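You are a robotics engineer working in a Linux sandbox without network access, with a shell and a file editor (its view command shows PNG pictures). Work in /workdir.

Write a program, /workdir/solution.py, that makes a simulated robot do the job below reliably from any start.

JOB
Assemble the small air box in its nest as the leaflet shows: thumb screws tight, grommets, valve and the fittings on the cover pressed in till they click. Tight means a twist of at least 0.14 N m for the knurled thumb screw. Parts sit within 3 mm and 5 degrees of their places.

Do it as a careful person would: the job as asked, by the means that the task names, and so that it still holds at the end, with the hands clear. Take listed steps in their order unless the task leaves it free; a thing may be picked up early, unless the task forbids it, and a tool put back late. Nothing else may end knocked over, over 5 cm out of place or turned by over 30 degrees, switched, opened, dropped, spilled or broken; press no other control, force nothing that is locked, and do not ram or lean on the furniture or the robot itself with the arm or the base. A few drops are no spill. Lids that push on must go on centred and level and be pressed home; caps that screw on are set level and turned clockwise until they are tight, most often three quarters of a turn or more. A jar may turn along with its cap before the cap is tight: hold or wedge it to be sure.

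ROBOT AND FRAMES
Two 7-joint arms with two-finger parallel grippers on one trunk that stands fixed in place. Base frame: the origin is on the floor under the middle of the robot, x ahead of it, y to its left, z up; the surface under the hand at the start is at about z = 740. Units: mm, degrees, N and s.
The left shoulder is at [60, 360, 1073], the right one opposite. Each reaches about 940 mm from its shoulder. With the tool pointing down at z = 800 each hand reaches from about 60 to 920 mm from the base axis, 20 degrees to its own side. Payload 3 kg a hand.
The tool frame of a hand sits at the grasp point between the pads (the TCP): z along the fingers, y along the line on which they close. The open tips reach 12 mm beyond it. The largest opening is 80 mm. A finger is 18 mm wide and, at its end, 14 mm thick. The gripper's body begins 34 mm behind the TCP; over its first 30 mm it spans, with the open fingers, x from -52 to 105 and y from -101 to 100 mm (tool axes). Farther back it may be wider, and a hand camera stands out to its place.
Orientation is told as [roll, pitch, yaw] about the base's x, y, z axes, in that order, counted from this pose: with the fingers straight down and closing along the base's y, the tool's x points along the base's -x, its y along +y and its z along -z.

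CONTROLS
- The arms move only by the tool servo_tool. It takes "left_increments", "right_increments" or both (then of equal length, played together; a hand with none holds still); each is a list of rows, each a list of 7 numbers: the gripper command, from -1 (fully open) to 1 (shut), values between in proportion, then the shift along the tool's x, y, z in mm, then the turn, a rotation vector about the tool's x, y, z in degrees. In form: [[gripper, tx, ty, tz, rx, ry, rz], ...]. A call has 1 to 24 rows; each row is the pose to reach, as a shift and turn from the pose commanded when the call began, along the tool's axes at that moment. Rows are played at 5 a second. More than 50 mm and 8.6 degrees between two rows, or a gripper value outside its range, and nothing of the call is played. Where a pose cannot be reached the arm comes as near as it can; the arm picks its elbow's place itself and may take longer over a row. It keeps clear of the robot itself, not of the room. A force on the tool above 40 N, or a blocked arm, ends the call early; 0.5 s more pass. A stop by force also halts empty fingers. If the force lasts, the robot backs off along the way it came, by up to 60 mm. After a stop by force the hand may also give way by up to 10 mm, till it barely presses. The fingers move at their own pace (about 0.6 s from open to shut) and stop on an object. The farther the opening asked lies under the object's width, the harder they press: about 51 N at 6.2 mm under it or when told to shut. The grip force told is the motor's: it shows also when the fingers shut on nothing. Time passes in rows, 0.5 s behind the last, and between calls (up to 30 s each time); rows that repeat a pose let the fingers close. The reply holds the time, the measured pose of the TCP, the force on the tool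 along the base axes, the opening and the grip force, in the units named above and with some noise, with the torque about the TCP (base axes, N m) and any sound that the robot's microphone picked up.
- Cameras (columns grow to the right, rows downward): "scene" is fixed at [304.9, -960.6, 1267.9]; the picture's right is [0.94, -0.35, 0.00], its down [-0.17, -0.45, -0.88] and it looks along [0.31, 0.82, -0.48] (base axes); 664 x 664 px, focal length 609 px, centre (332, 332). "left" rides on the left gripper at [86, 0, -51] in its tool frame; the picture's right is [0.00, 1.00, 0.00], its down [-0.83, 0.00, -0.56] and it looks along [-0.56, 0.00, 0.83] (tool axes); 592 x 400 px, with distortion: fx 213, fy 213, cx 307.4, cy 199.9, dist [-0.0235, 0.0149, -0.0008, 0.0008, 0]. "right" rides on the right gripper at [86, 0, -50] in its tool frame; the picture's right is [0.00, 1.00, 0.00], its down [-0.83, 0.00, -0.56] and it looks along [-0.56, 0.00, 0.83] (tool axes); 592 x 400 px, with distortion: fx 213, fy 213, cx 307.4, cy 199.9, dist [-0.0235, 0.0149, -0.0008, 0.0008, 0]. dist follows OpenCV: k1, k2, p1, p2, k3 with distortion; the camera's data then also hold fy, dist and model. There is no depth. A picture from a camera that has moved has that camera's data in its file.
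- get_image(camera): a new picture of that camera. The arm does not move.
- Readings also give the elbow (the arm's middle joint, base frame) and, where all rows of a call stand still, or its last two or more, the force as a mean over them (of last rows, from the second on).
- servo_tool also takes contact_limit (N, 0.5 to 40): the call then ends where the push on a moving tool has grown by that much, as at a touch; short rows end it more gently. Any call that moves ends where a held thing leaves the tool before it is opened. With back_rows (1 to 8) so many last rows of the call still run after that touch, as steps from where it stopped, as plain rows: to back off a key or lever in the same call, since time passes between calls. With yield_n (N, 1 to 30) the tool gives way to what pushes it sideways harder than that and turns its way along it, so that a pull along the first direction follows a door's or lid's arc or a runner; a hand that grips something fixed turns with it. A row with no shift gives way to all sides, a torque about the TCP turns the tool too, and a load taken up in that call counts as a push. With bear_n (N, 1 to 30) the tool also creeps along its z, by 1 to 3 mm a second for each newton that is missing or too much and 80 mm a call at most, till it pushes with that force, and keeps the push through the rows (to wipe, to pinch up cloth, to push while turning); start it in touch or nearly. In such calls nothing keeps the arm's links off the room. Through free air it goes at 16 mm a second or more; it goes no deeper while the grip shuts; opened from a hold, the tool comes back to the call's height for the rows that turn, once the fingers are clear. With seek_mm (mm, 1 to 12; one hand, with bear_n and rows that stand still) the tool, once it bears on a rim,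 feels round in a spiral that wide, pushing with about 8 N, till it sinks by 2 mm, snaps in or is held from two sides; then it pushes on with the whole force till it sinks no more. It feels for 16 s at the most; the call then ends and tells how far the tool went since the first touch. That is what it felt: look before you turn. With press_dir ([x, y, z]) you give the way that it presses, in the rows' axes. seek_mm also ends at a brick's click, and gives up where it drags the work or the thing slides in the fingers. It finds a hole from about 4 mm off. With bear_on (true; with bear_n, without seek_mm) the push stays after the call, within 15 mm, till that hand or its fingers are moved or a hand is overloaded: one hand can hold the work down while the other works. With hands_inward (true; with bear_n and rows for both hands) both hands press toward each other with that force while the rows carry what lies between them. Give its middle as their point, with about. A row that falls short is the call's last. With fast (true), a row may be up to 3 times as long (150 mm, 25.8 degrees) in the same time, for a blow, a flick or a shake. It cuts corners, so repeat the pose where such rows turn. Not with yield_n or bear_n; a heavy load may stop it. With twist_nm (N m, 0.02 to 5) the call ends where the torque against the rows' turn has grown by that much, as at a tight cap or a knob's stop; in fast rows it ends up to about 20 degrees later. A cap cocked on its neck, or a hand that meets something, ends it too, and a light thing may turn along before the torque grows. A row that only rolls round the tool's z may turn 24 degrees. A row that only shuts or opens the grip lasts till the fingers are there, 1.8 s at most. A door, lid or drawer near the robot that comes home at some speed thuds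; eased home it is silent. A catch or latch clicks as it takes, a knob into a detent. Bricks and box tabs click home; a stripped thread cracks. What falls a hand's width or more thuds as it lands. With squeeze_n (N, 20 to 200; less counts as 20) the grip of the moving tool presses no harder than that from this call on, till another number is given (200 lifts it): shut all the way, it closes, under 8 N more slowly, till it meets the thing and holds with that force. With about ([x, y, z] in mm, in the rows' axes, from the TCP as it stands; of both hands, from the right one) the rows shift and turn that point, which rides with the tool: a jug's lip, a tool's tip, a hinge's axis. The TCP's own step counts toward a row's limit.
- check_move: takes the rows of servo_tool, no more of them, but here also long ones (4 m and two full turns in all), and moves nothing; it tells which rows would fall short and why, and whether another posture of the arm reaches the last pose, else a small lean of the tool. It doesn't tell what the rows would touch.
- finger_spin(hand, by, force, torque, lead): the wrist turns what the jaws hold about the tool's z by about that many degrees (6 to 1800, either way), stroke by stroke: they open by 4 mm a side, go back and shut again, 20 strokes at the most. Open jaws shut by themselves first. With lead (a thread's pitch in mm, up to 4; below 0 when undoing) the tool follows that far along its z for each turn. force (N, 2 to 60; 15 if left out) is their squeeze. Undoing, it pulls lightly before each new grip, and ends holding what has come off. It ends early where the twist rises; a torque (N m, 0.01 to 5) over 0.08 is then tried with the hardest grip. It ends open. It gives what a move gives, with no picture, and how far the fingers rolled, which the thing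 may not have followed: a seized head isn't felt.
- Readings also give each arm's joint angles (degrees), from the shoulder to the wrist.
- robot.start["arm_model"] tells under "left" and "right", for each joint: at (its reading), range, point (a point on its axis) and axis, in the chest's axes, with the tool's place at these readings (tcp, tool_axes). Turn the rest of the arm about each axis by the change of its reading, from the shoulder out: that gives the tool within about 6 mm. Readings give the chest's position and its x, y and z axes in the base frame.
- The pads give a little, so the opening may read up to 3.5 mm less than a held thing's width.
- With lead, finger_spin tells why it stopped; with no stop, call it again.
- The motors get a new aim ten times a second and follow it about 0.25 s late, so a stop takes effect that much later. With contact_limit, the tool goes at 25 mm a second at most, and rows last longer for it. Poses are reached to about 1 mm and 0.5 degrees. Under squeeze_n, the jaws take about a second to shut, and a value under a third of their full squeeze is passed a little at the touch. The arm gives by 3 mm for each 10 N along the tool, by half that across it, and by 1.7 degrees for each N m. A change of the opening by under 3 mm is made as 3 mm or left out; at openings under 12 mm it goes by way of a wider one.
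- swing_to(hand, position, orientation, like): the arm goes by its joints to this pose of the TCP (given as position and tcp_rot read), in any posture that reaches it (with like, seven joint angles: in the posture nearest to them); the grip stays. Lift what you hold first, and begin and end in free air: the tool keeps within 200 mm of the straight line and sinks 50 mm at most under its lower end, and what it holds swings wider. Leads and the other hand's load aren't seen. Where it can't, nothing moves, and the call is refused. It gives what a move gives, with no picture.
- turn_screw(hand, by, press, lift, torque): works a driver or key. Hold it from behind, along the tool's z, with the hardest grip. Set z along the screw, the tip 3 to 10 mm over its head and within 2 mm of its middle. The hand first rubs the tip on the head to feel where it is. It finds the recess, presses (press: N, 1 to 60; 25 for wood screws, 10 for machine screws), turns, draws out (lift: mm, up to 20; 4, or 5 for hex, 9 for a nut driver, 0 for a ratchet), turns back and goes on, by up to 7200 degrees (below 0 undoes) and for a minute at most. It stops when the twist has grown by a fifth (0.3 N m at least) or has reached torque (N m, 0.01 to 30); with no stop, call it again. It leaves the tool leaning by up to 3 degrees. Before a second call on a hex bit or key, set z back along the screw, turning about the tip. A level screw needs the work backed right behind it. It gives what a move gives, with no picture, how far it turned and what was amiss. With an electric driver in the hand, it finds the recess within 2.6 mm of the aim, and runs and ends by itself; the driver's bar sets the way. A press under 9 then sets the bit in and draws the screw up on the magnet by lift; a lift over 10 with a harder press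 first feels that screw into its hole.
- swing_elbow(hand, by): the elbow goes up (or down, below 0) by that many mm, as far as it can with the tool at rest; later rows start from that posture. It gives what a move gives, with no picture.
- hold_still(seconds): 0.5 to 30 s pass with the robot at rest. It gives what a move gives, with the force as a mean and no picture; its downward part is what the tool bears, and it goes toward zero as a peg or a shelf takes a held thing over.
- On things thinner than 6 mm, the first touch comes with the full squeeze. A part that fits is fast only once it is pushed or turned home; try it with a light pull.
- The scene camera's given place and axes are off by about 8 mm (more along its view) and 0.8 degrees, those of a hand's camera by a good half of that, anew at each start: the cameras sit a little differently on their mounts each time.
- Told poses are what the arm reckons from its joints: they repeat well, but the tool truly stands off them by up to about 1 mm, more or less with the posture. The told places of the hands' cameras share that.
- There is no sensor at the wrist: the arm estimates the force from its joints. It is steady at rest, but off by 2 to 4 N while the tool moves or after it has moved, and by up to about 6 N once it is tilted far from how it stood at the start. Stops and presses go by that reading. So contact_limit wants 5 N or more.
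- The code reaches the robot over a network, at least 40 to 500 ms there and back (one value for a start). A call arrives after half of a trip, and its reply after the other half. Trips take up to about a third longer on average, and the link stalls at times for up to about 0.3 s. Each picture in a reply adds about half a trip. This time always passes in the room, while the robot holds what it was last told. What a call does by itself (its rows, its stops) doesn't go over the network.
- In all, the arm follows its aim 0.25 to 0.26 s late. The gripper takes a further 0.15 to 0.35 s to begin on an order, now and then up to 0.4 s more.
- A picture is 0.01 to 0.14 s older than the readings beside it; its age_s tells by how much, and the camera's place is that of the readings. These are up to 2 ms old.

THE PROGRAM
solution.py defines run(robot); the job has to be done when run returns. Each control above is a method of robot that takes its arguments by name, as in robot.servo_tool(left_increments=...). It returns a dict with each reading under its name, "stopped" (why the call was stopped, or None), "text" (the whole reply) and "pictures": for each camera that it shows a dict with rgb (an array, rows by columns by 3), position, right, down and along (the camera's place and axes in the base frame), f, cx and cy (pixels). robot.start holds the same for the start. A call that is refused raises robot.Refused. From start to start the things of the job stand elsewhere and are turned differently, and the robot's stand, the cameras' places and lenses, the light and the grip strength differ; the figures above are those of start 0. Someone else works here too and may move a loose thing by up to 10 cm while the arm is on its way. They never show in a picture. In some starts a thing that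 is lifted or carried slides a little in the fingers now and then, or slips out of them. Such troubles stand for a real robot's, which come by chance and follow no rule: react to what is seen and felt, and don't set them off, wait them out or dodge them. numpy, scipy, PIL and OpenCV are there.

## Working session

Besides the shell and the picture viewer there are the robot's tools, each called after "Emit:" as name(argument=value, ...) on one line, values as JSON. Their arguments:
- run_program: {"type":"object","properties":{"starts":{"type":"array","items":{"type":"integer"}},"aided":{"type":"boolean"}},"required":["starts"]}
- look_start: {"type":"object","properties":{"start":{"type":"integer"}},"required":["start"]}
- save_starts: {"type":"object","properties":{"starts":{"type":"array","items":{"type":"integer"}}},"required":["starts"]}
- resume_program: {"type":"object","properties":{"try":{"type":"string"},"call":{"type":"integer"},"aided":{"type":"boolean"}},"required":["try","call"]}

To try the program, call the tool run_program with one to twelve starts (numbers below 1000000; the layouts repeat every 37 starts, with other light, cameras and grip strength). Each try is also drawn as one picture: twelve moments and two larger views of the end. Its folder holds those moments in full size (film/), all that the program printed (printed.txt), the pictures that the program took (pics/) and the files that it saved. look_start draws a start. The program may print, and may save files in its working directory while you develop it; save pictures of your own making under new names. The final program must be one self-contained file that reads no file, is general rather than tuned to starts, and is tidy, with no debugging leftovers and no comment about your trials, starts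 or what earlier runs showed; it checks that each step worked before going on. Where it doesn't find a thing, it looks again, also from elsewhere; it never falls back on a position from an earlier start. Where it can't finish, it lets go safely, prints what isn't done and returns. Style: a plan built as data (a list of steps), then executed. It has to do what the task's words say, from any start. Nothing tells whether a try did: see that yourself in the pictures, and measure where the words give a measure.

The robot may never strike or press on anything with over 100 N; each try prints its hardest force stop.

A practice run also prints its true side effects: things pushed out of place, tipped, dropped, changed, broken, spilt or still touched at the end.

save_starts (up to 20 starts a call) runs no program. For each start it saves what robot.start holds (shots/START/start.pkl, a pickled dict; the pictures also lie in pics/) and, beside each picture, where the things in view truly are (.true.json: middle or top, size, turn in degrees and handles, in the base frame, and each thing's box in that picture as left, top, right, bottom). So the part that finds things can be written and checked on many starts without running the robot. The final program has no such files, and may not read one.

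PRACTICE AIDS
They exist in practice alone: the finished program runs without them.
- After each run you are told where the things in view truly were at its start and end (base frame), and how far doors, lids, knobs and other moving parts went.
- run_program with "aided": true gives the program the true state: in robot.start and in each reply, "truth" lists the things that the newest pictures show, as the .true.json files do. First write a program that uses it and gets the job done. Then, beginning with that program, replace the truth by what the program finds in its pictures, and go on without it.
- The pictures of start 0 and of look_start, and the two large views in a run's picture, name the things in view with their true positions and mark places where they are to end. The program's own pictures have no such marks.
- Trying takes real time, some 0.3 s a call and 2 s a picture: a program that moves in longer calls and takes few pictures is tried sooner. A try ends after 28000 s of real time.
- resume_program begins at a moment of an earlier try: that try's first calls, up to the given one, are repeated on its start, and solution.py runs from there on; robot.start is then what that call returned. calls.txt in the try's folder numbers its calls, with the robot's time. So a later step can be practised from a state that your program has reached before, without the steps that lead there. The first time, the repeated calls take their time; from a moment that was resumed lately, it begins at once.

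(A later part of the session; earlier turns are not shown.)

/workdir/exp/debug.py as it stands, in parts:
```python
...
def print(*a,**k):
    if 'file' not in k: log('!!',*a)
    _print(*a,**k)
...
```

```bash
cd /workdir && for s in 3 5 7; do echo "=== $s"; cut -c1-190 runs/027_start$s/log.txt | grep -v "sighted\|STEP\|mounts\|leaflet\|press, top\|  insert\|set_down" | head -95; done
```

```text
=== 3
[91 118s]   stock(44 views): cover[ 444.7 -273.6  768.8] t0 s0.68 grid[876.4 432.8 744.5] t0 s0.48 filter[539.3 350.2 758. ] t0 s0.70 cap[ 874.8 -257.9  753.1] t0 s0.81 valve[748.1 458.3 749
[101 160s]   measured grommet[496.9 147.9 748.2] t1 s0.68 local [ -47.9 -112.6    8.2] moved 0.8 1 (was s0.72)
[101 160s]   way R w22/36 d8y-0-d8y90 t0 (0.2/0.2)
[107 170s]     feel -0.4 z760.3 xy[0.6 0.2] 
[110 174s]     load [-0.2  0.5 -0.4] [-0.1 -0.4  0. ] s0.32 w17.2 gf5.5
[113 180s]     load [-0.1 -0.4  0.2] [ 0.7  1.9 -0.1] s0.36 w21.1 gf22.9
[115 181s]     load [-0.1 -0.1 -0.2] [ 0.2  1.  -0. ] s0.36 w21.1 gf23.3
[119 188s]     feel 0.6 z780.4 xy[0.2 0.5] 
[121 190s]   released at [-118.   -33.3   19.5] tilt 0.3
[124 195s]     feel 5.4 z788.4 xy[-0.1 -0. ] touch
[125 195s]      heard snap
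[125 198s]     bear(30, 8) d[ 0.5  0.9 -1.4] z787.0 F[ -9.6 -11.   29.4]
[137 222s]   measured grommet[733.9 357.  748. ] t2 s0.67 local [-257.   124.4    8. ] moved 1.0 2 (was s0.68)
[137 222s]   way L w22/36 d2y75-u0y-90 t0 (0.1/0.1)
[145 238s]     feel -0.2 z758.3 xy[0.6 0.1] 
[148 241s]     load [-0.2  0.7 -0. ] [-0.4  2.7  0. ] s0.33 w17.2 gf3.9
[152 249s]     load [ 0.  -0.2  0.3] [ 0.3  2.3 -0. ] s0.30 w20.5 gf15.5
[156 253s]     load [ 0.1 -0.3  0.1] [-0.1 -2.8  0. ] s0.38 w20.5 gf17.7
[160 256s]     load [-0.1 -0.3  0. ] [-0.3  1.7  0. ] s0.36 w20.5 gf18.5
[164 263s]     feel 0.5 z779.3 xy[0.3 0.3] 
[166 265s]   released at [117.6 -33.4  19.5] tilt 0.1
[169 270s]     feel 5.9 z788.9 xy[ 0.2 -0.3] touch
[170 270s]      heard snap
[170 272s]     bear(30, 8) d[ 0.4 -0.2 -1.4] z787.5 F[-8.7  9.9 30.5]
[180 287s]   measured grommet[855.7 340.4 747.8] t4 s0.59 local [-240.3  246.3    7.8] moved 1.5 4 (was s0.53)
[180 287s]   way L w22/36 u25y103-u23y-90 t0 (0.7/0.9)
[187 300s]     feel -0.4 z763.0 xy[-0.   1.1] 
[190 304s]     load [0.2 0.1 0.9] [ 0.  -1.6  0. ] s0.46 w18.5 gf1.3
[194 314s]     load [ 0.2 -0.  -0.5] [-0.  -2.9 -0. ] s0.52 w20.0 gf13.1
[198 318s]     load [ 0.  -0.  -0.2] [-0.  -1.6 -0. ] s0.58 w20.0 gf12.8
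[202 324s]     feel -0.6 z782.8 xy[-1.2 -0.3] 
[204 326s]   released at [117.7  33.9  18.4] tilt 0.3
[207 332s]     feel 5.9 z788.9 xy[0.1 0.3] touch
[208 332s]      heard snap
[208 334s]     bear(30, 8) d[-0.1 -0.2 -1.4] z787.5 F[-10.9   8.2  29.2]
[218 353s]   measured bush[714.  -87.2 752.5] t0 s0.65 local [187.3 104.5  12.5] moved 0.6 0 (was s0.63)
[218 353s]   way R w13/27 d0y45-d0y90 t0 (0.1/0.1)
[224 364s]     feel 0.0 z766.6 xy[ 0.4 -0.6] 
[227 367s]     load [-0.1  0.3 -0.2] [-1.  -0.6 -0. ] s0.58 w12.7 gf30.1
[230 371s]     load [-0.1  0.   0.1] [-0.4  0.1  0. ] s0.58 w12.7 gf30.3
[234 375s]     load [ 0.  -0.   0.2] [-0.3  2.1  0. ] s0.64 w12.7 gf30.4
[238 378s]     load [-0.1 -0.2 -0.2] [-0.  -1.3  0. ] s0.62 w12.7 gf30.0
[240 383s]     feel -0.1 z790.9 xy[ 0.2 -0.7] 
[242 385s]   released at [-116.9  -34.1   24.2] tilt 0.2
[245 391s]     feel 3.6 z795.1 xy[0.4 1.1] touch
[246 393s]     bear(12, 8) d[ 0.5  0.4 -0.1] z795.0 F[-2.6 -3.6 12.3]
[257 415s]   measured bush[723.    1.1 755.2] t0 s0.65 local [ 99.  113.5  15.2] moved 0.7 0 (was s0.62)
[257 415s]   way L w13/27 u0y-45-u0y-90 t0 (0.3/0.3)
[264 427s]     feel -0.4 z772.8 xy[-0.4 -0.8] 
[267 430s]     load [-0.2  0.4 -0.2] [-0.7 -2.5 -0. ] s0.58 w12.7 gf28.9
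[270 434s]     load [-0.2 -0.1  0.4] [ 0.1 -1.8  0. ] s0.62 w12.7 gf28.8
[274 438s]     load [-0.2 -0.2  0.1] [-0.3  1.3 -0. ] s0.62 w12.7 gf28.9
[277 443s]     feel 0.1 z794.9 xy[-0.4 -0.3] 
[279 446s]   released at [118.3 -34.   24.5] tilt 0.0
[282 451s]     feel 4.2 z795.7 xy[-0.3 -0.2] touch
[283 454s]     bear(12, 8) d[ 0.2 -0.1 -0.2] z795.5 F[-3.6  4.8 11.9]
[293 471s]   measured bush[730.1 -49.6 754.7] t7 s0.61 local [149.7 120.6  14.7] moved 0.3 3 (was s0.57)
[293 471s]   way R w13/27 d7y90-d0y90 t0 (0.3/0.3)
[299 482s]     feel -0.3 z772.3 xy[-0.7  0.6] 
[302 485s]     load [-0.1 -0.1  0.1] [ 0.1  0.1 -0. ] s0.64 w12.7 gf26.3
[305 488s]     load [ 0.   0.  -0.1] [-0.1  0.6 -0. ] s0.49 w12.7 gf26.3
[309 494s]     feel 9.9 z804.9 xy[-0.4 -0.4] touch
[310 494s]      stopped: stopped in row 3 (right hand): it sank and bears again, or is held from two sides; the commanded pose is now the measured one
[310 504s]     bear(10, 3){'seek_mm': 3} d[  0.1  -3.5 -10.2] z794.7 F[-0.9 -0.6  3. ]
[312 506s]   released at [122.7  34.2  24.3] tilt 0.1
[315 509s]      heard pop
[315 511s]     feel 14.1 z805.6 xy[-0.2  0.4] touch
[316 513s]     bear(12, 8) d[ 0.7  0.2 -9.4] z796.2 F[-0.9 -2.  11.3]
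[326 528s]   measured baffle[ 746.9 -132.2  753.1] t0 s0.77 local [232.2 137.4  13.1] moved 0.5 0 (was s0.72)
[326 528s]   way R w12/26 d0y90-u0y0 t0 (0.1/0.2)
[332 540s]     feel -0.5 z766.9 xy[ 0.3 -0.9] 
[335 543s]     load [-0.1  0.1 -0.4] [-0.7  1.4 -0.1] s0.68 w11.2 gf28.6
[338 549s]     load [ 0.2 -0.1 -0.2] [-0.1 -0.4  0.2] s0.70 w11.2 gf28.4
[342 557s]     feel 1.5 z776.6 xy[-0.2  0.1] touch
[344 559s]   released at [-18.   -0.2  12.3] tilt 0.5
[351 569s]   seat ok [-0.1  0.6  0.2] tilt 0.3 yaw 0.3
[361 590s]   measured valve[748.  457.8 749. ] t0 s0.62 local [-357.7  138.5    9. ] moved 0.5 0 (was s0.53)
[361 590s]   way L w16/30 u7y-15-u8y-45 t0 (0.6/1.9)
[367 602s]     feel -0.4 z761.3 xy[-0.  -0.6] 
[370 605s]     load [-0.2  0.1  0.1] [-0.   3.8  0. ] s0.37 w14.3 gf16.6
[373 610s]     load [-1.7  0.   0.5] [  0.1 -10.1   0. ] s0.47 w14.8 gf19.4
[377 614s]     load [-0.  -0.   0.2] [0.  0.6 0. ] s0.49 w15.0 gf20.0
[381 620s]     feel 5.5 z779.1 xy[ 0.4 -0.6] touch
[382 620s]      stopped: stopped in row 3 (left hand): it sank and bears again, or is held from two sides; the commanded pose is now the measured one
[382 628s]     bear(20, 3){'seek_mm': 3} d[-0.1  0.8 -3.1] z776.0 F[ 0.2 -0.3 -0.4]
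[384 631s]   released at [-56.6 -21.5  14.2] tilt 1.3
[387 636s]     feel 8.9 z786.9 xy[ 0.5 -0.7] touch
[388 636s]      heard snap
[388 639s]     bear(30, 8) d[-0.1 -0.1 -4.4] z782.5 F[-7.3  3.5 29.8]
[397 652s]   measured grid[875.  432.1 744.4] t0 s0.49 local [-332.1  265.5    4.4] moved 0.6 0 (was s0.48)
[397 652s]   way None
[397 652s] !! fit_part: there was no way to grip the grid
[404 665s]   measured grid[875.3 431.8 743.7] t0 s0.50 local [-331.7  265.8    3.7] moved 0.8 1 (was s0.49)
[404 665s]   way None
[404 665s] !! fit_part: there was no way to grip the grid
=== 5
[92 134s]   stock(44 views): cover[ 474.4 -316.7  768.8] t0 s0.67 grid[733.9 404.  744.5] t0 s0.42 filter[541.6 281.4 758. ] t0 s0.47 cap[ 772.4 -446.4  753.1] t0 s0.80 valve[718.9 317.3 753
[99 170s]   measured grommet[730.8 298.  749. ] t0 s0.37 local [-297.4  120.3    9. ] moved 2.7 0 (was s0.54)
[99 170s]   way L w22/36 d0y-60-u0y-90 t0 (0.1/0.1)
[106 184s]     feel 0.0 z759.6 xy[-0.4 -0.3] 
[109 188s]     load [-0.2  0.6 -0.8] [-0.1  2.8  0. ] s0.28 w18.5 gf2.0
[112 192s]     load [ 0.   1.1 -0.2] [ 0.3  1.3 -0. ] s0.35 w18.5 gf1.9
[116 196s]     load [-0.   0.1 -0.2] [ 0.8 -0.3 -0.1] s0.38 w18.5 gf2.1
[120 200s]     load [-0.   0.6  0.3] [-0.1  0.5  0. ] s0.38 w18.5 gf1.8
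[124 207s]     feel 1.6 z778.0 xy[0.5 0. ] touch
[126 210s]   released at [-116.2  -33.    19.2] tilt 0.0
[129 215s]     feel 3.2 z786.2 xy[ 0.8 -0.7] touch
[130 215s]      heard snap
[130 217s]     bear(30, 8) d[ 0.6  0.4 -1.4] z784.8 F[-7.2  4.4 30.7]
[141 239s]   measured grommet[749.3 385.  748.4] t4 s0.36 local [-384.4  138.8    8.4] moved 4.9 4 (was s0.54)
[141 239s]   way L w22/36 d4y-135-d7y-90 t0 (0.8/0.8)
[149 256s]     feel -0.0 z764.9 xy[0.4 0. ] 
[151 258s] !! fit_part: the jaws did not close on the grommet as planned
[159 271s]   measured grommet[752.3 383.5 749. ] t0 s0.33 local [-382.9  141.8    9. ] moved 3.4 4 (was s0.36)
[159 271s]   way L w22/36 u0y-75-u0y-90 t0 (0.3/0.3)
[165 282s]     feel -0.1 z763.5 xy[-0.5 -0. ] 
[168 285s]     load [-0.1  0.7 -0.3] [ 0.1  2.9 -0. ] s0.28 w18.5 gf3.0
[171 291s]     load [0.1 1.3 0.3] [ 0.3 -0.6 -0. ] s0.25 w19.9 gf9.7
[175 297s]     feel 6.8 z789.0 xy[ 0.3 -1.3] touch
[176 297s]      stopped: stopped in row 3 (left hand): it sank and bears again, or is held from two sides; the commanded pose is now the measured one
[176 304s]     bear(20, 3){'seek_mm': 3} d[  1.1  -3.6 -12.9] z776.1 F[ 0.6 -0.8 -0.5]
[178 306s]   released at [122.6 -32.7  12.3] tilt 0.8
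[181 312s]     feel 3.2 z786.2 xy[ 0.8 -0.4] touch
[182 312s]      heard snap
[182 312s]      stopped: stopped in row 5 (left hand): the force on the tool passed its limit at 44 N (the readings are from after the stop); the commanded pose is now the measured one
[182 313s]     bear(30, 8) d[-0.2 -1.1 -1.2] z785.0 F[ 0.1 -0.3  2.2]
[194 338s]   measured grommet[ 804.3 -156.7  751. ] t8 s0.66 local [157.3 194.   11. ] moved 1.4 8 (was s0.56)
[194 338s]   way R* w22/29 u52y-105-d31y115 t90 (4.8/5.6)
[201 361s]     feel -0.1 z767.8 xy[ 0.7 -0.1] 
[204 363s]     load [0.  0.4 0. ] [ 0.1 -0.   0.1] s0.24 w18.2 gf0.0
[208 376s]     feel 0.5 z756.7 xy[0.  0.3] touch
[210 379s]   released at [  42.  -244.5    9.2] tilt 89.9
[219 394s]   measured grommet[369.8 -47.3 747.4] t90 s0.00 local [  48.  -240.5    7.4] moved 2.6 2 (was s0.24)
[219 394s] !! fit_part: the grommet is not where it was thought to be
[220 396s]   search grommet [370.4 -49.  749.2]
[236 421s]   stock(8 views): | missing ['grommet']
[252 445s]   stock(8 views): | missing ['grommet']
[269 473s]   measured cover[ 474.5 -316.4  769.2] t0 s0.67 local [ 317.1 -135.7   29.2] moved 0.6 0 (was s0.67)
[269 473s]   stock(8 views): grommet[ 576.8 -117.9  765.4] t0 s0.36 | missing []
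[277 494s]   measured grommet[ 577.9 -120.7  769.3] t24 s0.28 local [121.4 -32.4  29.3] moved 4.9 24 (was s0.36)
[277 494s] !! fit_part: the grommet is not where it was thought to be
[278 496s]   search grommet [ 576.8 -117.9  765.4]
[295 526s]   measured bush[ 592.4 -157.4  752.5] t0 s0.66 local [158.1 -17.9  12.5] moved 1.5 0 (was s0.60)
[295 526s]   measured bush[ 676.8 -160.4  752.5] t0 s0.66 local [161.   66.5  12.5] moved 0.2 0 (was s0.55)
[295 526s]   measured screw[ 655.8 -210.9  747.9] t75 s0.48 local [211.5  45.5   7.9] moved 0.4 1 (was s0.48)
[295 526s]   stock(8 views): grommet[ 646.9 -118.2  767.7] t149 s0.34 | missing []
[301 541s]   measured grommet[ 652.1 -116.2  757.1] t43 s0.47 local [116.8  41.8  17.1] moved 12.0 116 (was s0.34)
[301 541s]   way R* w21/35 d19r19y78-d37y124 t90 (6.3/7.9)
[308 563s]     feel 0.7 z774.2 xy[ 0.8 -0.1] 
[311 566s] !! fit_part: the grommet is not in the hand
[314 570s]   search grommet [ 651.8 -114.8  811.7]
[331 594s]   measured bush[ 592.5 -157.6  752.5] t0 s0.70 local [158.3 -17.9  12.5] moved 0.2 0 (was s0.60)
[331 594s]   measured bush[ 676.7 -160.3  752.5] t0 s0.73 local [160.9  66.4  12.5] moved 0.4 0 (was s0.55)
[331 594s]   measured screw[ 655.8 -210.7  746.8] t74 s0.55 local [211.4  45.5   6.8] moved 1.2 2 (was s0.48)
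[331 594s]   measured sensor[ 786.3 -197.7  755.3] t0 s0.50 local [198.3 176.   15.3] moved 0.4 0 (was s0.56)
[331 594s]   stock(8 views): grommet[ 805.3 -155.9  751.2] t0 s0.57 | missing []
[337 610s]   measured grommet[ 805.8 -157.   751.4] t9 s0.59 local [157.6 195.5  11.4] moved 1.2 9 (was s0.57)
[337 610s]   way R* w21/34 u42y-118-u49r10y-107 t0 (5.5/6.5)
[345 638s]     feel 0.6 z770.5 xy[ 0.4 -0.2] 
[348 642s]     load [-0.   0.6  6.9] [0.2 0.1 0.2] s0.28 w17.1 gf0.1
[351 650s]     feel 0.1 z769.7 xy[-0.4  0. ] 
[353 652s]   released at [  50.1 -240.4   -1.9] tilt 0.2
[363 675s]   measured grommet[369.1 -49.6 745.6] t8 s0.00 local [  50.3 -241.2    5.6] moved 1.7 8 (was s0.28)
[363 675s] !! fit_part: the grommet is not where it was thought to be
[364 677s]   search grommet [370.  -49.4 747.1]
[380 702s]   stock(8 views): grommet[524.9  63.5 758.7] t145 s0.31 | missing []
[387 720s]   measured grommet[533.5  63.7 774.5] t104 s0.20 local [-63.  -76.9  34.5] moved 18.0 42 (was s0.31)
[387 720s] !! fit_part: the grommet is not where it was thought to be
[388 722s]   search grommet [524.9  63.5 758.7]
[404 747s]   stock(8 views): | missing ['grommet']
[422 784s]   stock(8 views): grommet[ 551.  -112.2  769.9] t51 s0.31 | missing []
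[428 799s]   measured grommet[ 556.6 -109.4  756.7] t47 s0.31 local [110.1 -53.7  16.7] moved 14.7 64 (was s0.31)
[428 799s]   way L* w21/32 u26r7y-142-d24r19y116 t0 (9.0/10.0)
[431 821s] !! fit_part: the grommet has moved
[440 842s]   measured grommet[ 555.2 -104.2  762.4] t115 s0.22 local [104.9 -55.2  22.4] moved 7.9 69 (was s0.31)
[440 842s] !! fit_part: the grommet is not where it was thought to be
[441 844s]   search grommet [ 556.6 -109.4  756.7]
[457 869s]   measured bush[ 592.7 -157.5  752.5] t0 s0.66 local [158.2 -17.6  12.5] moved 0.3 0 (was s0.60)
[457 869s]   measured bush[ 676.8 -160.1  752.5] t0 s0.62 local [160.8  66.5  12.5] moved 0.5 0 (was s0.55)
[457 869s]   measured screw[ 655.8 -210.8  747.9] t75 s0.48 local [211.4  45.5   7.9] moved 0.3 0 (was s0.48)
[457 869s]   stock(8 views): grommet[ 577.2 -118.4  765. ] t0 s0.35 | missing []
[465 896s]   measured grommet[ 579.1 -118.9  771.8] t143 s0.28 local [119.6 -31.2  31.8] moved 7.0 143 (was s0.35)
[465 896s] !! fit_part: the grommet is not where it was thought to be
[467 902s] !! FAILED at 2 t=880 cpu=117 mem=326
=== 7
[92 121s]   stock(44 views): cover[ 465.4 -349.   768.8] t0 s0.33 grid[698.6 285.9 744.5] t0 s0.45 filter[482.7 309.9 758. ] t0 s0.61 bush[ 876.2 -362.1  752.5] t0 s0.39 bush[401.5 -66.4 752
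[100 164s]   measured grommet[641.2 114.6 749. ] t0 s0.62 local [-165.8   82.7    9. ] moved 0.1 0 (was s0.65)
[100 164s]   way L w22/36 u0y-150-u0y-90 t0 (0.1/0.1)
[106 173s]     feel -0.4 z759.2 xy[ 0.5 -0.1] 
[109 176s]     load [-0.   0.2  0.5] [-0.3  1.9  0. ] s0.36 w18.6 gf4.3
[112 180s]     load [-0.1 -0.4  2.9] [ 0.2 -0.3 -0. ] s0.40 w18.3 gf2.8
[115 182s]      stopped: stopped in row 1 (left hand): the held thing left the tool; the commanded pose is now the measured one
[115 183s] !! fit_part: the left arm stopped: stopped in row 1 (left hand): the held thing left the tool; the commanded pose is now the measured one
[117 184s]     load [0.1 0.1 1.8] [-0.1  2.   0. ] s0.42 w18.3 gf1.9
[120 192s]     feel 1.3 z763.7 xy[ 0.2 -0.1] 
[122 195s]   released at [ 110.2 -179.9   -0.6] tilt 0.1
[132 212s]   measured grommet[ 378.4 -161.5  748. ] t1 s0.63 local [ 110.2 -180.1    8. ] moved 0.4 1 (was s0.42)
[132 212s]   way L w22/36 u1y-105-u0y-90 t0 (0.1/0.1)
[139 225s]     feel -0.6 z758.0 xy[-0.3  0.1] 
[142 228s]     load [-0.2  0.7 -0.2] [-0.4  2.5  0. ] s0.24 w18.0 gf3.7
[145 232s]     load [-0.2 -0.2 -0. ] [-0.5 -2.5  0. ] s0.36 w18.0 gf3.6
[149 235s]     load [-0.  -0.3  0.2] [-0.  -0.8 -0. ] s0.36 w18.0 gf4.2
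[153 241s]     feel 1.8 z779.0 xy[ 0.1 -0.5] touch
[155 243s]   released at [-118.3  -34.3   19.9] tilt 0.1
[158 248s]     feel 5.9 z788.9 xy[ 1.1 -0.2] touch
[159 248s]      heard snap
[159 250s]     bear(30, 8) d[-0.3  0.5 -1.4] z787.5 F[-3.6  5.9 28.7]
[170 270s]   measured grommet[679.6 259.1 750. ] t89 s0.49 local [-310.3  121.2   10. ] moved 1.0 1 (was s0.48)
[170 270s]   way L w18/32 d1y-122-d15y-150 t90 (1.8/1.8) > R w22/36 d30y120-u60y-90 t0 (0.5/2.0)
[178 292s]     feel 0.1 z761.7 xy[0.4 0.6] 
[181 294s]     load [-0.1 -0.7  0.4] [-0.7 -0.7 -0.3] s0.45 w14.9 gf4.1
[184 301s]     feel 1.6 z763.1 xy[ 0.4 -0.6] 
[186 304s]   released at [-137.2 -224.    10.3] tilt 89.8
[196 327s]   measured grommet[345.5  78.9 750.7] t90 s0.32 local [-130.2 -212.9   10.7] moved 6.6 1 (was s0.45)
[196 327s]   way R w22/36 d30y121-u60y-90 t0 (0.5/2.0)
[203 340s]     feel -0.1 z757.6 xy[-0.5 -0.7] 
[206 342s]     load [ 1.7 -1.1  3.2] [-0.2 10.9 -0.3] s0.35 w18.3 gf2.0
[210 351s]     load [-5.6 -0.9  3.7] [-0.1  0.  -0.2] s0.57 w19.5 gf6.5
[214 354s]     load [-0.  -0.1 -0.1] [-0.1 -0.7 -0.1] s0.64 w19.8 gf8.5
[218 360s]     feel 5.0 z794.8 xy[-0.  -0.2] touch
[219 360s]      stopped: stopped in row 3 (right hand): it sank and bears again, or is held from two sides; the commanded pose is now the measured one
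[219 372s]     bear(20, 3){'seek_mm': 3} d[  1.1   4.2 -13.2] z781.6 F[0.9 0.8 0.5]
[221 374s]   released at [113.7 -32.9  12.3] tilt 0.8
[225 384s]     feel 6.4 z789.4 xy[0.7 0.2] touch
[226 384s]      heard snap
[226 386s]     bear(30, 8) d[ 0.2  0.5 -1.4] z788.0 F[-9.2 -4.8 30.8]
[239 409s]   measured grommet[642.8  -5.  753.1] t153 s0.44 local [-46.2  84.3  13.1] moved 1.1 0 (was s0.52)
[239 409s]   way R w13/27 u27r7y-20-u0y135 t180 (2.8/2.8) > L w22/36 u44y-105-d30y120 t90 (3.4/3.7) > R w22/36 u45y120-d45y105 t0 (0.8/1.9)
[246 431s]     feel 0.3 z765.0 xy[-0.  0.] 
[249 434s]     load [-0.2  0.1 -0.6] [-0.4  0.7  0. ] s0.26 w10.5 gf6.3
[252 443s]     feel 0.5 z763.0 xy[-0.  -0.1] touch
[254 445s]   released at [-130.  -220.    16.5] tilt 179.9
[262 462s]   measured grommet[333.7  78.9 749. ] t180 s0.52 local [-130.2 -224.7    9. ] moved 5.0 0 (was s0.26)
[262 462s]   way L w13/27 d30y105-u44y180 t90 (1.9/4.4) > R w22/36 u37y-0-d45y90 t0 (1.4/2.0)
[268 478s]     feel 0.6 z764.8 xy[-0.  -0.5] 
[269 478s]      stopped: stopped in row 1 (left hand): the held thing left the tool; the commanded pose is now the measured one
[271 481s] !! fit_part: the grommet is not in the hand
[274 484s]   search grommet [333.   79.3 803.6]
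[290 502s]   stock(8 views): grommet[332.4  79.7 749. ] t180 s0.55 | missing ['bush', 'valve', 'bung', 'cap']
[296 515s]   measured grommet[332.2  79.6 749. ] t180 s0.50 local [-130.9 -226.2    9. ] moved 0.3 0 (was s0.55)
[296 515s]   way L w13/27 d30y-105-u44y180 t90 (1.9/4.4) > R w22/36 u37y-0-d45y90 t0 (1.4/2.0)
[303 533s]     feel -0.1 z764.1 xy[0.3 0. ] 
[304 533s]      stopped: stopped in row 1 (left hand): the held thing left the tool; the commanded pose is now the measured one
[306 536s] !! fit_part: the grommet is not in the hand
[309 538s]   search grommet [332.6  79.  803.8]
[326 560s]   stock(8 views): grommet[330.3  78.2 749. ] t180 s0.57 | missing ['bush', 'valve', 'bung', 'cap']
[332 572s]   measured grommet[330.3  78.4 749. ] t180 s0.52 local [-129.7 -228.1    9. ] moved 0.1 0 (was s0.57)
[332 572s]   way L w13/27 d30y135-u44y180 t90 (1.9/4.4) > R w22/36 u37y-0-d45y90 t0 (1.4/2.0)
[338 587s]     feel -0.9 z763.3 xy[-0.5  0.3] 
[341 590s]     load [-0.2 -0.3 -0.3] [-0.1  2.4  0. ] s0.32 w12.4 gf15.6
[344 599s]     feel 2.7 z756.5 xy[0.5 0.2] touch
[346 601s]   released at [ 109.8 -188.5   11.7] tilt 98.0
[357 626s]   measured grommet[ 376.3 -155.8  747.6] t65 s0.32 local [ 104.5 -182.2    7.6] moved 6.5 33 (was s0.32)
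[357 626s]   way R w22/36 u20y3-d45y90 t0 (0.3/0.9)
[360 630s] !! fit_part: the grommet has moved
[369 644s]   measured grommet[ 378.4 -158.   750.8] t90 s0.27 local [ 106.7 -180.1   10.8] moved 4.4 48 (was s0.32)
[369 644s] !! fit_part: the grommet is not where it was thought to be
[370 646s]   search grommet [ 376.3 -155.8  747.6]
[388 674s]   measured bush[403.4 -61.7 750.1] t2 s0.32 local [  10.4 -155.1   10.1] moved 5.6 2 (was s0.38)
[388 674s]   stock(8 views): bush[406.4 -61.8 750.3] t0 s0.38 | missing ['grommet', 'valve', 'bung', 'cap']
[404 698s]   measured bush[408.4 -68.5 753. ] t37 s0.24 local [  17.2 -150.    13. ] moved 7.3 37 (was s0.38)
[404 698s]   measured bush[406.6 -67.2 750.5] t29 s0.23 local [  15.9 -151.9   10.5] moved 5.4 29 (was s0.38)
[404 698s]   stock(8 views): | missing ['grommet', 'bush', 'valve', 'bung', 'cap']
[420 726s]   measured cover[ 468.7 -348.6  766.8] t0 s0.55 local [297.3 -89.8  26.8] moved 3.9 0 (was s0.33)
[420 726s]   stock(8 views): grommet[ 527.2 -167.2  766.2] t26 s0.35 | missing ['bush', 'valve', 'bung', 'cap']
[427 740s]   measured grommet[ 529.6 -171.7  766. ] t0 s0.28 local [120.4 -28.9  26. ] moved 5.1 26 (was s0.35)
[427 740s] !! fit_part: the grommet is not where it was thought to be
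[428 742s]   search grommet [ 527.2 -167.2  766.2]
[444 762s]   measured straightener[ 667.8 -304.9  759.5] t35 s0.43 local [253.7 109.2  19.5] moved 2.9 2 (was s0.48)
[444 762s]   measured sensor[615.8 -52.4 791.6] t0 s0.35 local [ 1.2 57.4 51.6] moved 22.1 180 (was s0.34)
[444 762s]   stock(8 views): grommet[640.  -20.2 754.3] t122 s0.36 | missing ['bush', 'valve', 'bung', 'cap']
[454 790s]   measured grommet[636.7 -18.9 751.1] t121 s0.16 local [-32.3  78.2  11.1] moved 4.8 4 (was s0.36)
[454 790s] !! fit_part: the grommet is not where it was thought to be
[455 792s]   search grommet [640.  -20.2 754.3]
[471 810s]   measured screw[746.7 -75.5 766. ] t0 s0.56 local [ 24.3 188.2  26. ] moved 1.0 0 (was s0.50)
[471 810s]   measured screw[742.  104.5 751.6] t89 s0.51 local [-155.7  183.6   11.6] moved 1.0 1 (was s0.46)
[471 810s]   measured sensor[620.5 -56.  790.8] t5 s0.34 local [ 4.8 62.1 50.8] moved 22.6 175 (was s0.34)
[471 810s]   stock(8 views): grommet[629.3 -68.6 765.7] t85 s0.31 | missing ['bush', 'valve', 'bung', 'cap']
[479 838s]   measured grommet[622.7 -72.3 783.2] t66 s0.24 local [21.1 64.2 43.2] moved 19.2 19 (was s0.31)
[479 838s] !! fit_part: the grommet is not where it was thought to be
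```

```bash
cd /workdir && grep mounts runs/02[4-7]*/log.txt | cut -c1-260; python3 - <<'E'
import cv2
im=cv2.imread('/workdir/runs/027_start0/film.png'); print(im.shape)
E
```

```text
runs/024_start1/log.txt:[90 111s] mounts (array([ 1.4, -3.1, -0.4]), array([ 0.1,  0. , -0.1])) (array([  4.1,   1.5, -10.1]), array([-0.3, -0.2, -0.1]))
runs/024_start2/log.txt:[92 132s] mounts (array([2.1, 0.7, 4.5]), array([ 0.1, -0.3,  0.4])) (array([ 5.8,  0.6, -7.2]), array([-0.1,  0.1,  0. ]))
runs/025_start0/log.txt:[105 123s] mounts (array([0., 0., 0.]), array([0., 0., 0.]), array([0., 0., 0.])) (array([0., 0., 0.]), array([0., 0., 0.]), array([0., 0., 0.]))
runs/025_start1/log.txt:[92 116s] mounts (array([ 0.7, -3.3, -0. ]), array([ 0.1,  0.1, -0.1]), array([0.1, 0.2, 0.1])) (array([ 3.9,  1.1, -9.6]), array([-0.2, -0.2, -0.1]), array([-0.1, -0.2,  0.2]))
runs/025_start5/log.txt:[105 124s] mounts (array([0., 0., 0.]), array([0., 0., 0.]), array([0., 0., 0.])) (array([0., 0., 0.]), array([0., 0., 0.]), array([0., 0., 0.]))
runs/026_start0/log.txt:[41 43s] mounts (array([0., 0., 0.]), array([0., 0., 0.]), array([0., 0., 0.])) (array([0., 0., 0.]), array([0., 0., 0.]), array([0., 0., 0.]))
runs/026_start1/log.txt:[41 38s] mounts (array([0., 0., 0.]), array([0., 0., 0.]), array([0., 0., 0.])) (array([0., 0., 0.]), array([0., 0., 0.]), array([0., 0., 0.]))
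runs/026_start16/log.txt:[41 37s] mounts (array([0., 0., 0.]), array([0., 0., 0.]), array([0., 0., 0.])) (array([0., 0., 0.]), array([0., 0., 0.]), array([0., 0., 0.]))
runs/026_start3/log.txt:[41 40s] mounts (array([0., 0., 0.]), array([0., 0., 0.]), array([0., 0., 0.])) (array([0., 0., 0.]), array([0., 0., 0.]), array([0., 0., 0.]))
runs/026_start31/log.txt:[41 50s] mounts (array([0., 0., 0.]), array([0., 0., 0.]), array([0., 0., 0.])) (array([0., 0., 0.]), array([0., 0., 0.]), array([0., 0., 0.]))
runs/026_start5/log.txt:[41 44s] mounts (array([0., 0., 0.]), array([0., 0., 0.]), array([0., 0., 0.])) (array([0., 0., 0.]), array([0., 0., 0.]), array([0., 0., 0.]))
runs/026_start7/log.txt:[41 38s] mounts (array([0., 0., 0.]), array([0., 0., 0.]), array([0., 0., 0.])) (array([0., 0., 0.]), array([0., 0., 0.]), array([0., 0., 0.]))
runs/026_start9/log.txt:[41 36s] mounts (array([0., 0., 0.]), array([0., 0., 0.]), array([0., 0., 0.])) (array([0., 0., 0.]), array([0., 0., 0.]), array([0., 0., 0.]))
runs/027_start0/log.txt:[90 124s] mounts (array([-2.1, -0. , -2.3]), array([0.1, 0.1, 0.2]), array([-0.5, -0.3, -0.3])) (array([ 1.3,  4.3, -7.9]), array([ 0. , -0.4,  0.1]), array([ 0.5,  0.3, -0.2]))
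runs/027_start1/log.txt:[90 108s] mounts (array([ 0.6, -3.2, -0.1]), array([ 0.1,  0.2, -0.1]), array([0.1, 0.1, 0.1])) (array([ 3.9,  1.3, -9.5]), array([-0.2, -0.2, -0.2]), array([-0.1, -0.1,  0.2]))
runs/027_start16/log.txt:[92 117s] mounts (array([-6.5,  5.7, -2.7]), array([-0. ,  0.2, -0.1]), array([-1. , -1.2,  0.1])) (array([-4.9, -6.8, -0.7]), array([0.4, 0.5, 0.5]), array([1. , 1.2, 0.8]))
runs/027_start3/log.txt:[91 118s] mounts (array([-0.6,  4.8, -6.7]), array([ 0.2, -0.1,  0.5]), array([-0. ,  0.3,  0.2])) (array([ -2.7,  -0.7, -10. ]), array([-0.1,  0.3, -0.5]), array([ 0. , -0.3,  0.1]))
runs/027_start31/log.txt:[91 140s] mounts (array([ 0.3, -1.6,  7.5]), array([-0.3,  0.3, -0. ]), array([-0.1,  0.1,  0.2])) (array([-5.2, -2. ,  8.5]), array([0.3, 0.3, 0.1]), array([ 0.1, -0.1,  0.1]))
runs/027_start5/log.txt:[92 134s] mounts (array([-0.6,  1.6,  0.9]), array([ 1.5, -0.8, -0.1]), array([-0.4, -0.3, -2.4])) (array([ 2.5, -2.7,  4.5]), array([-0.6, -0.8, -0.6]), array([0.4, 0.3, 0.1]))
runs/027_start7/log.txt:[92 121s] mounts (array([-3.7, -2.6, -0.9]), array([-0.5, -0.1,  0.4]), array([-1.6, -1.1,  0.6])) (array([-3. , -5.6, -2.8]), array([-0.2,  0. , -0. ]), array([1.6, 1.1, 0.9]))
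runs/027_start9/log.txt:[91 116s] mounts (array([-0.9, -4.8,  3.9]), array([-0.4,  0.2, -0. ]), array([0. , 0.1, 0.1])) (array([-1.7,  5.7,  5.8]), array([-0.2,  0.4, -0.3]), array([-0. , -0.1, -0. ]))
(1000, 1280, 3)
```

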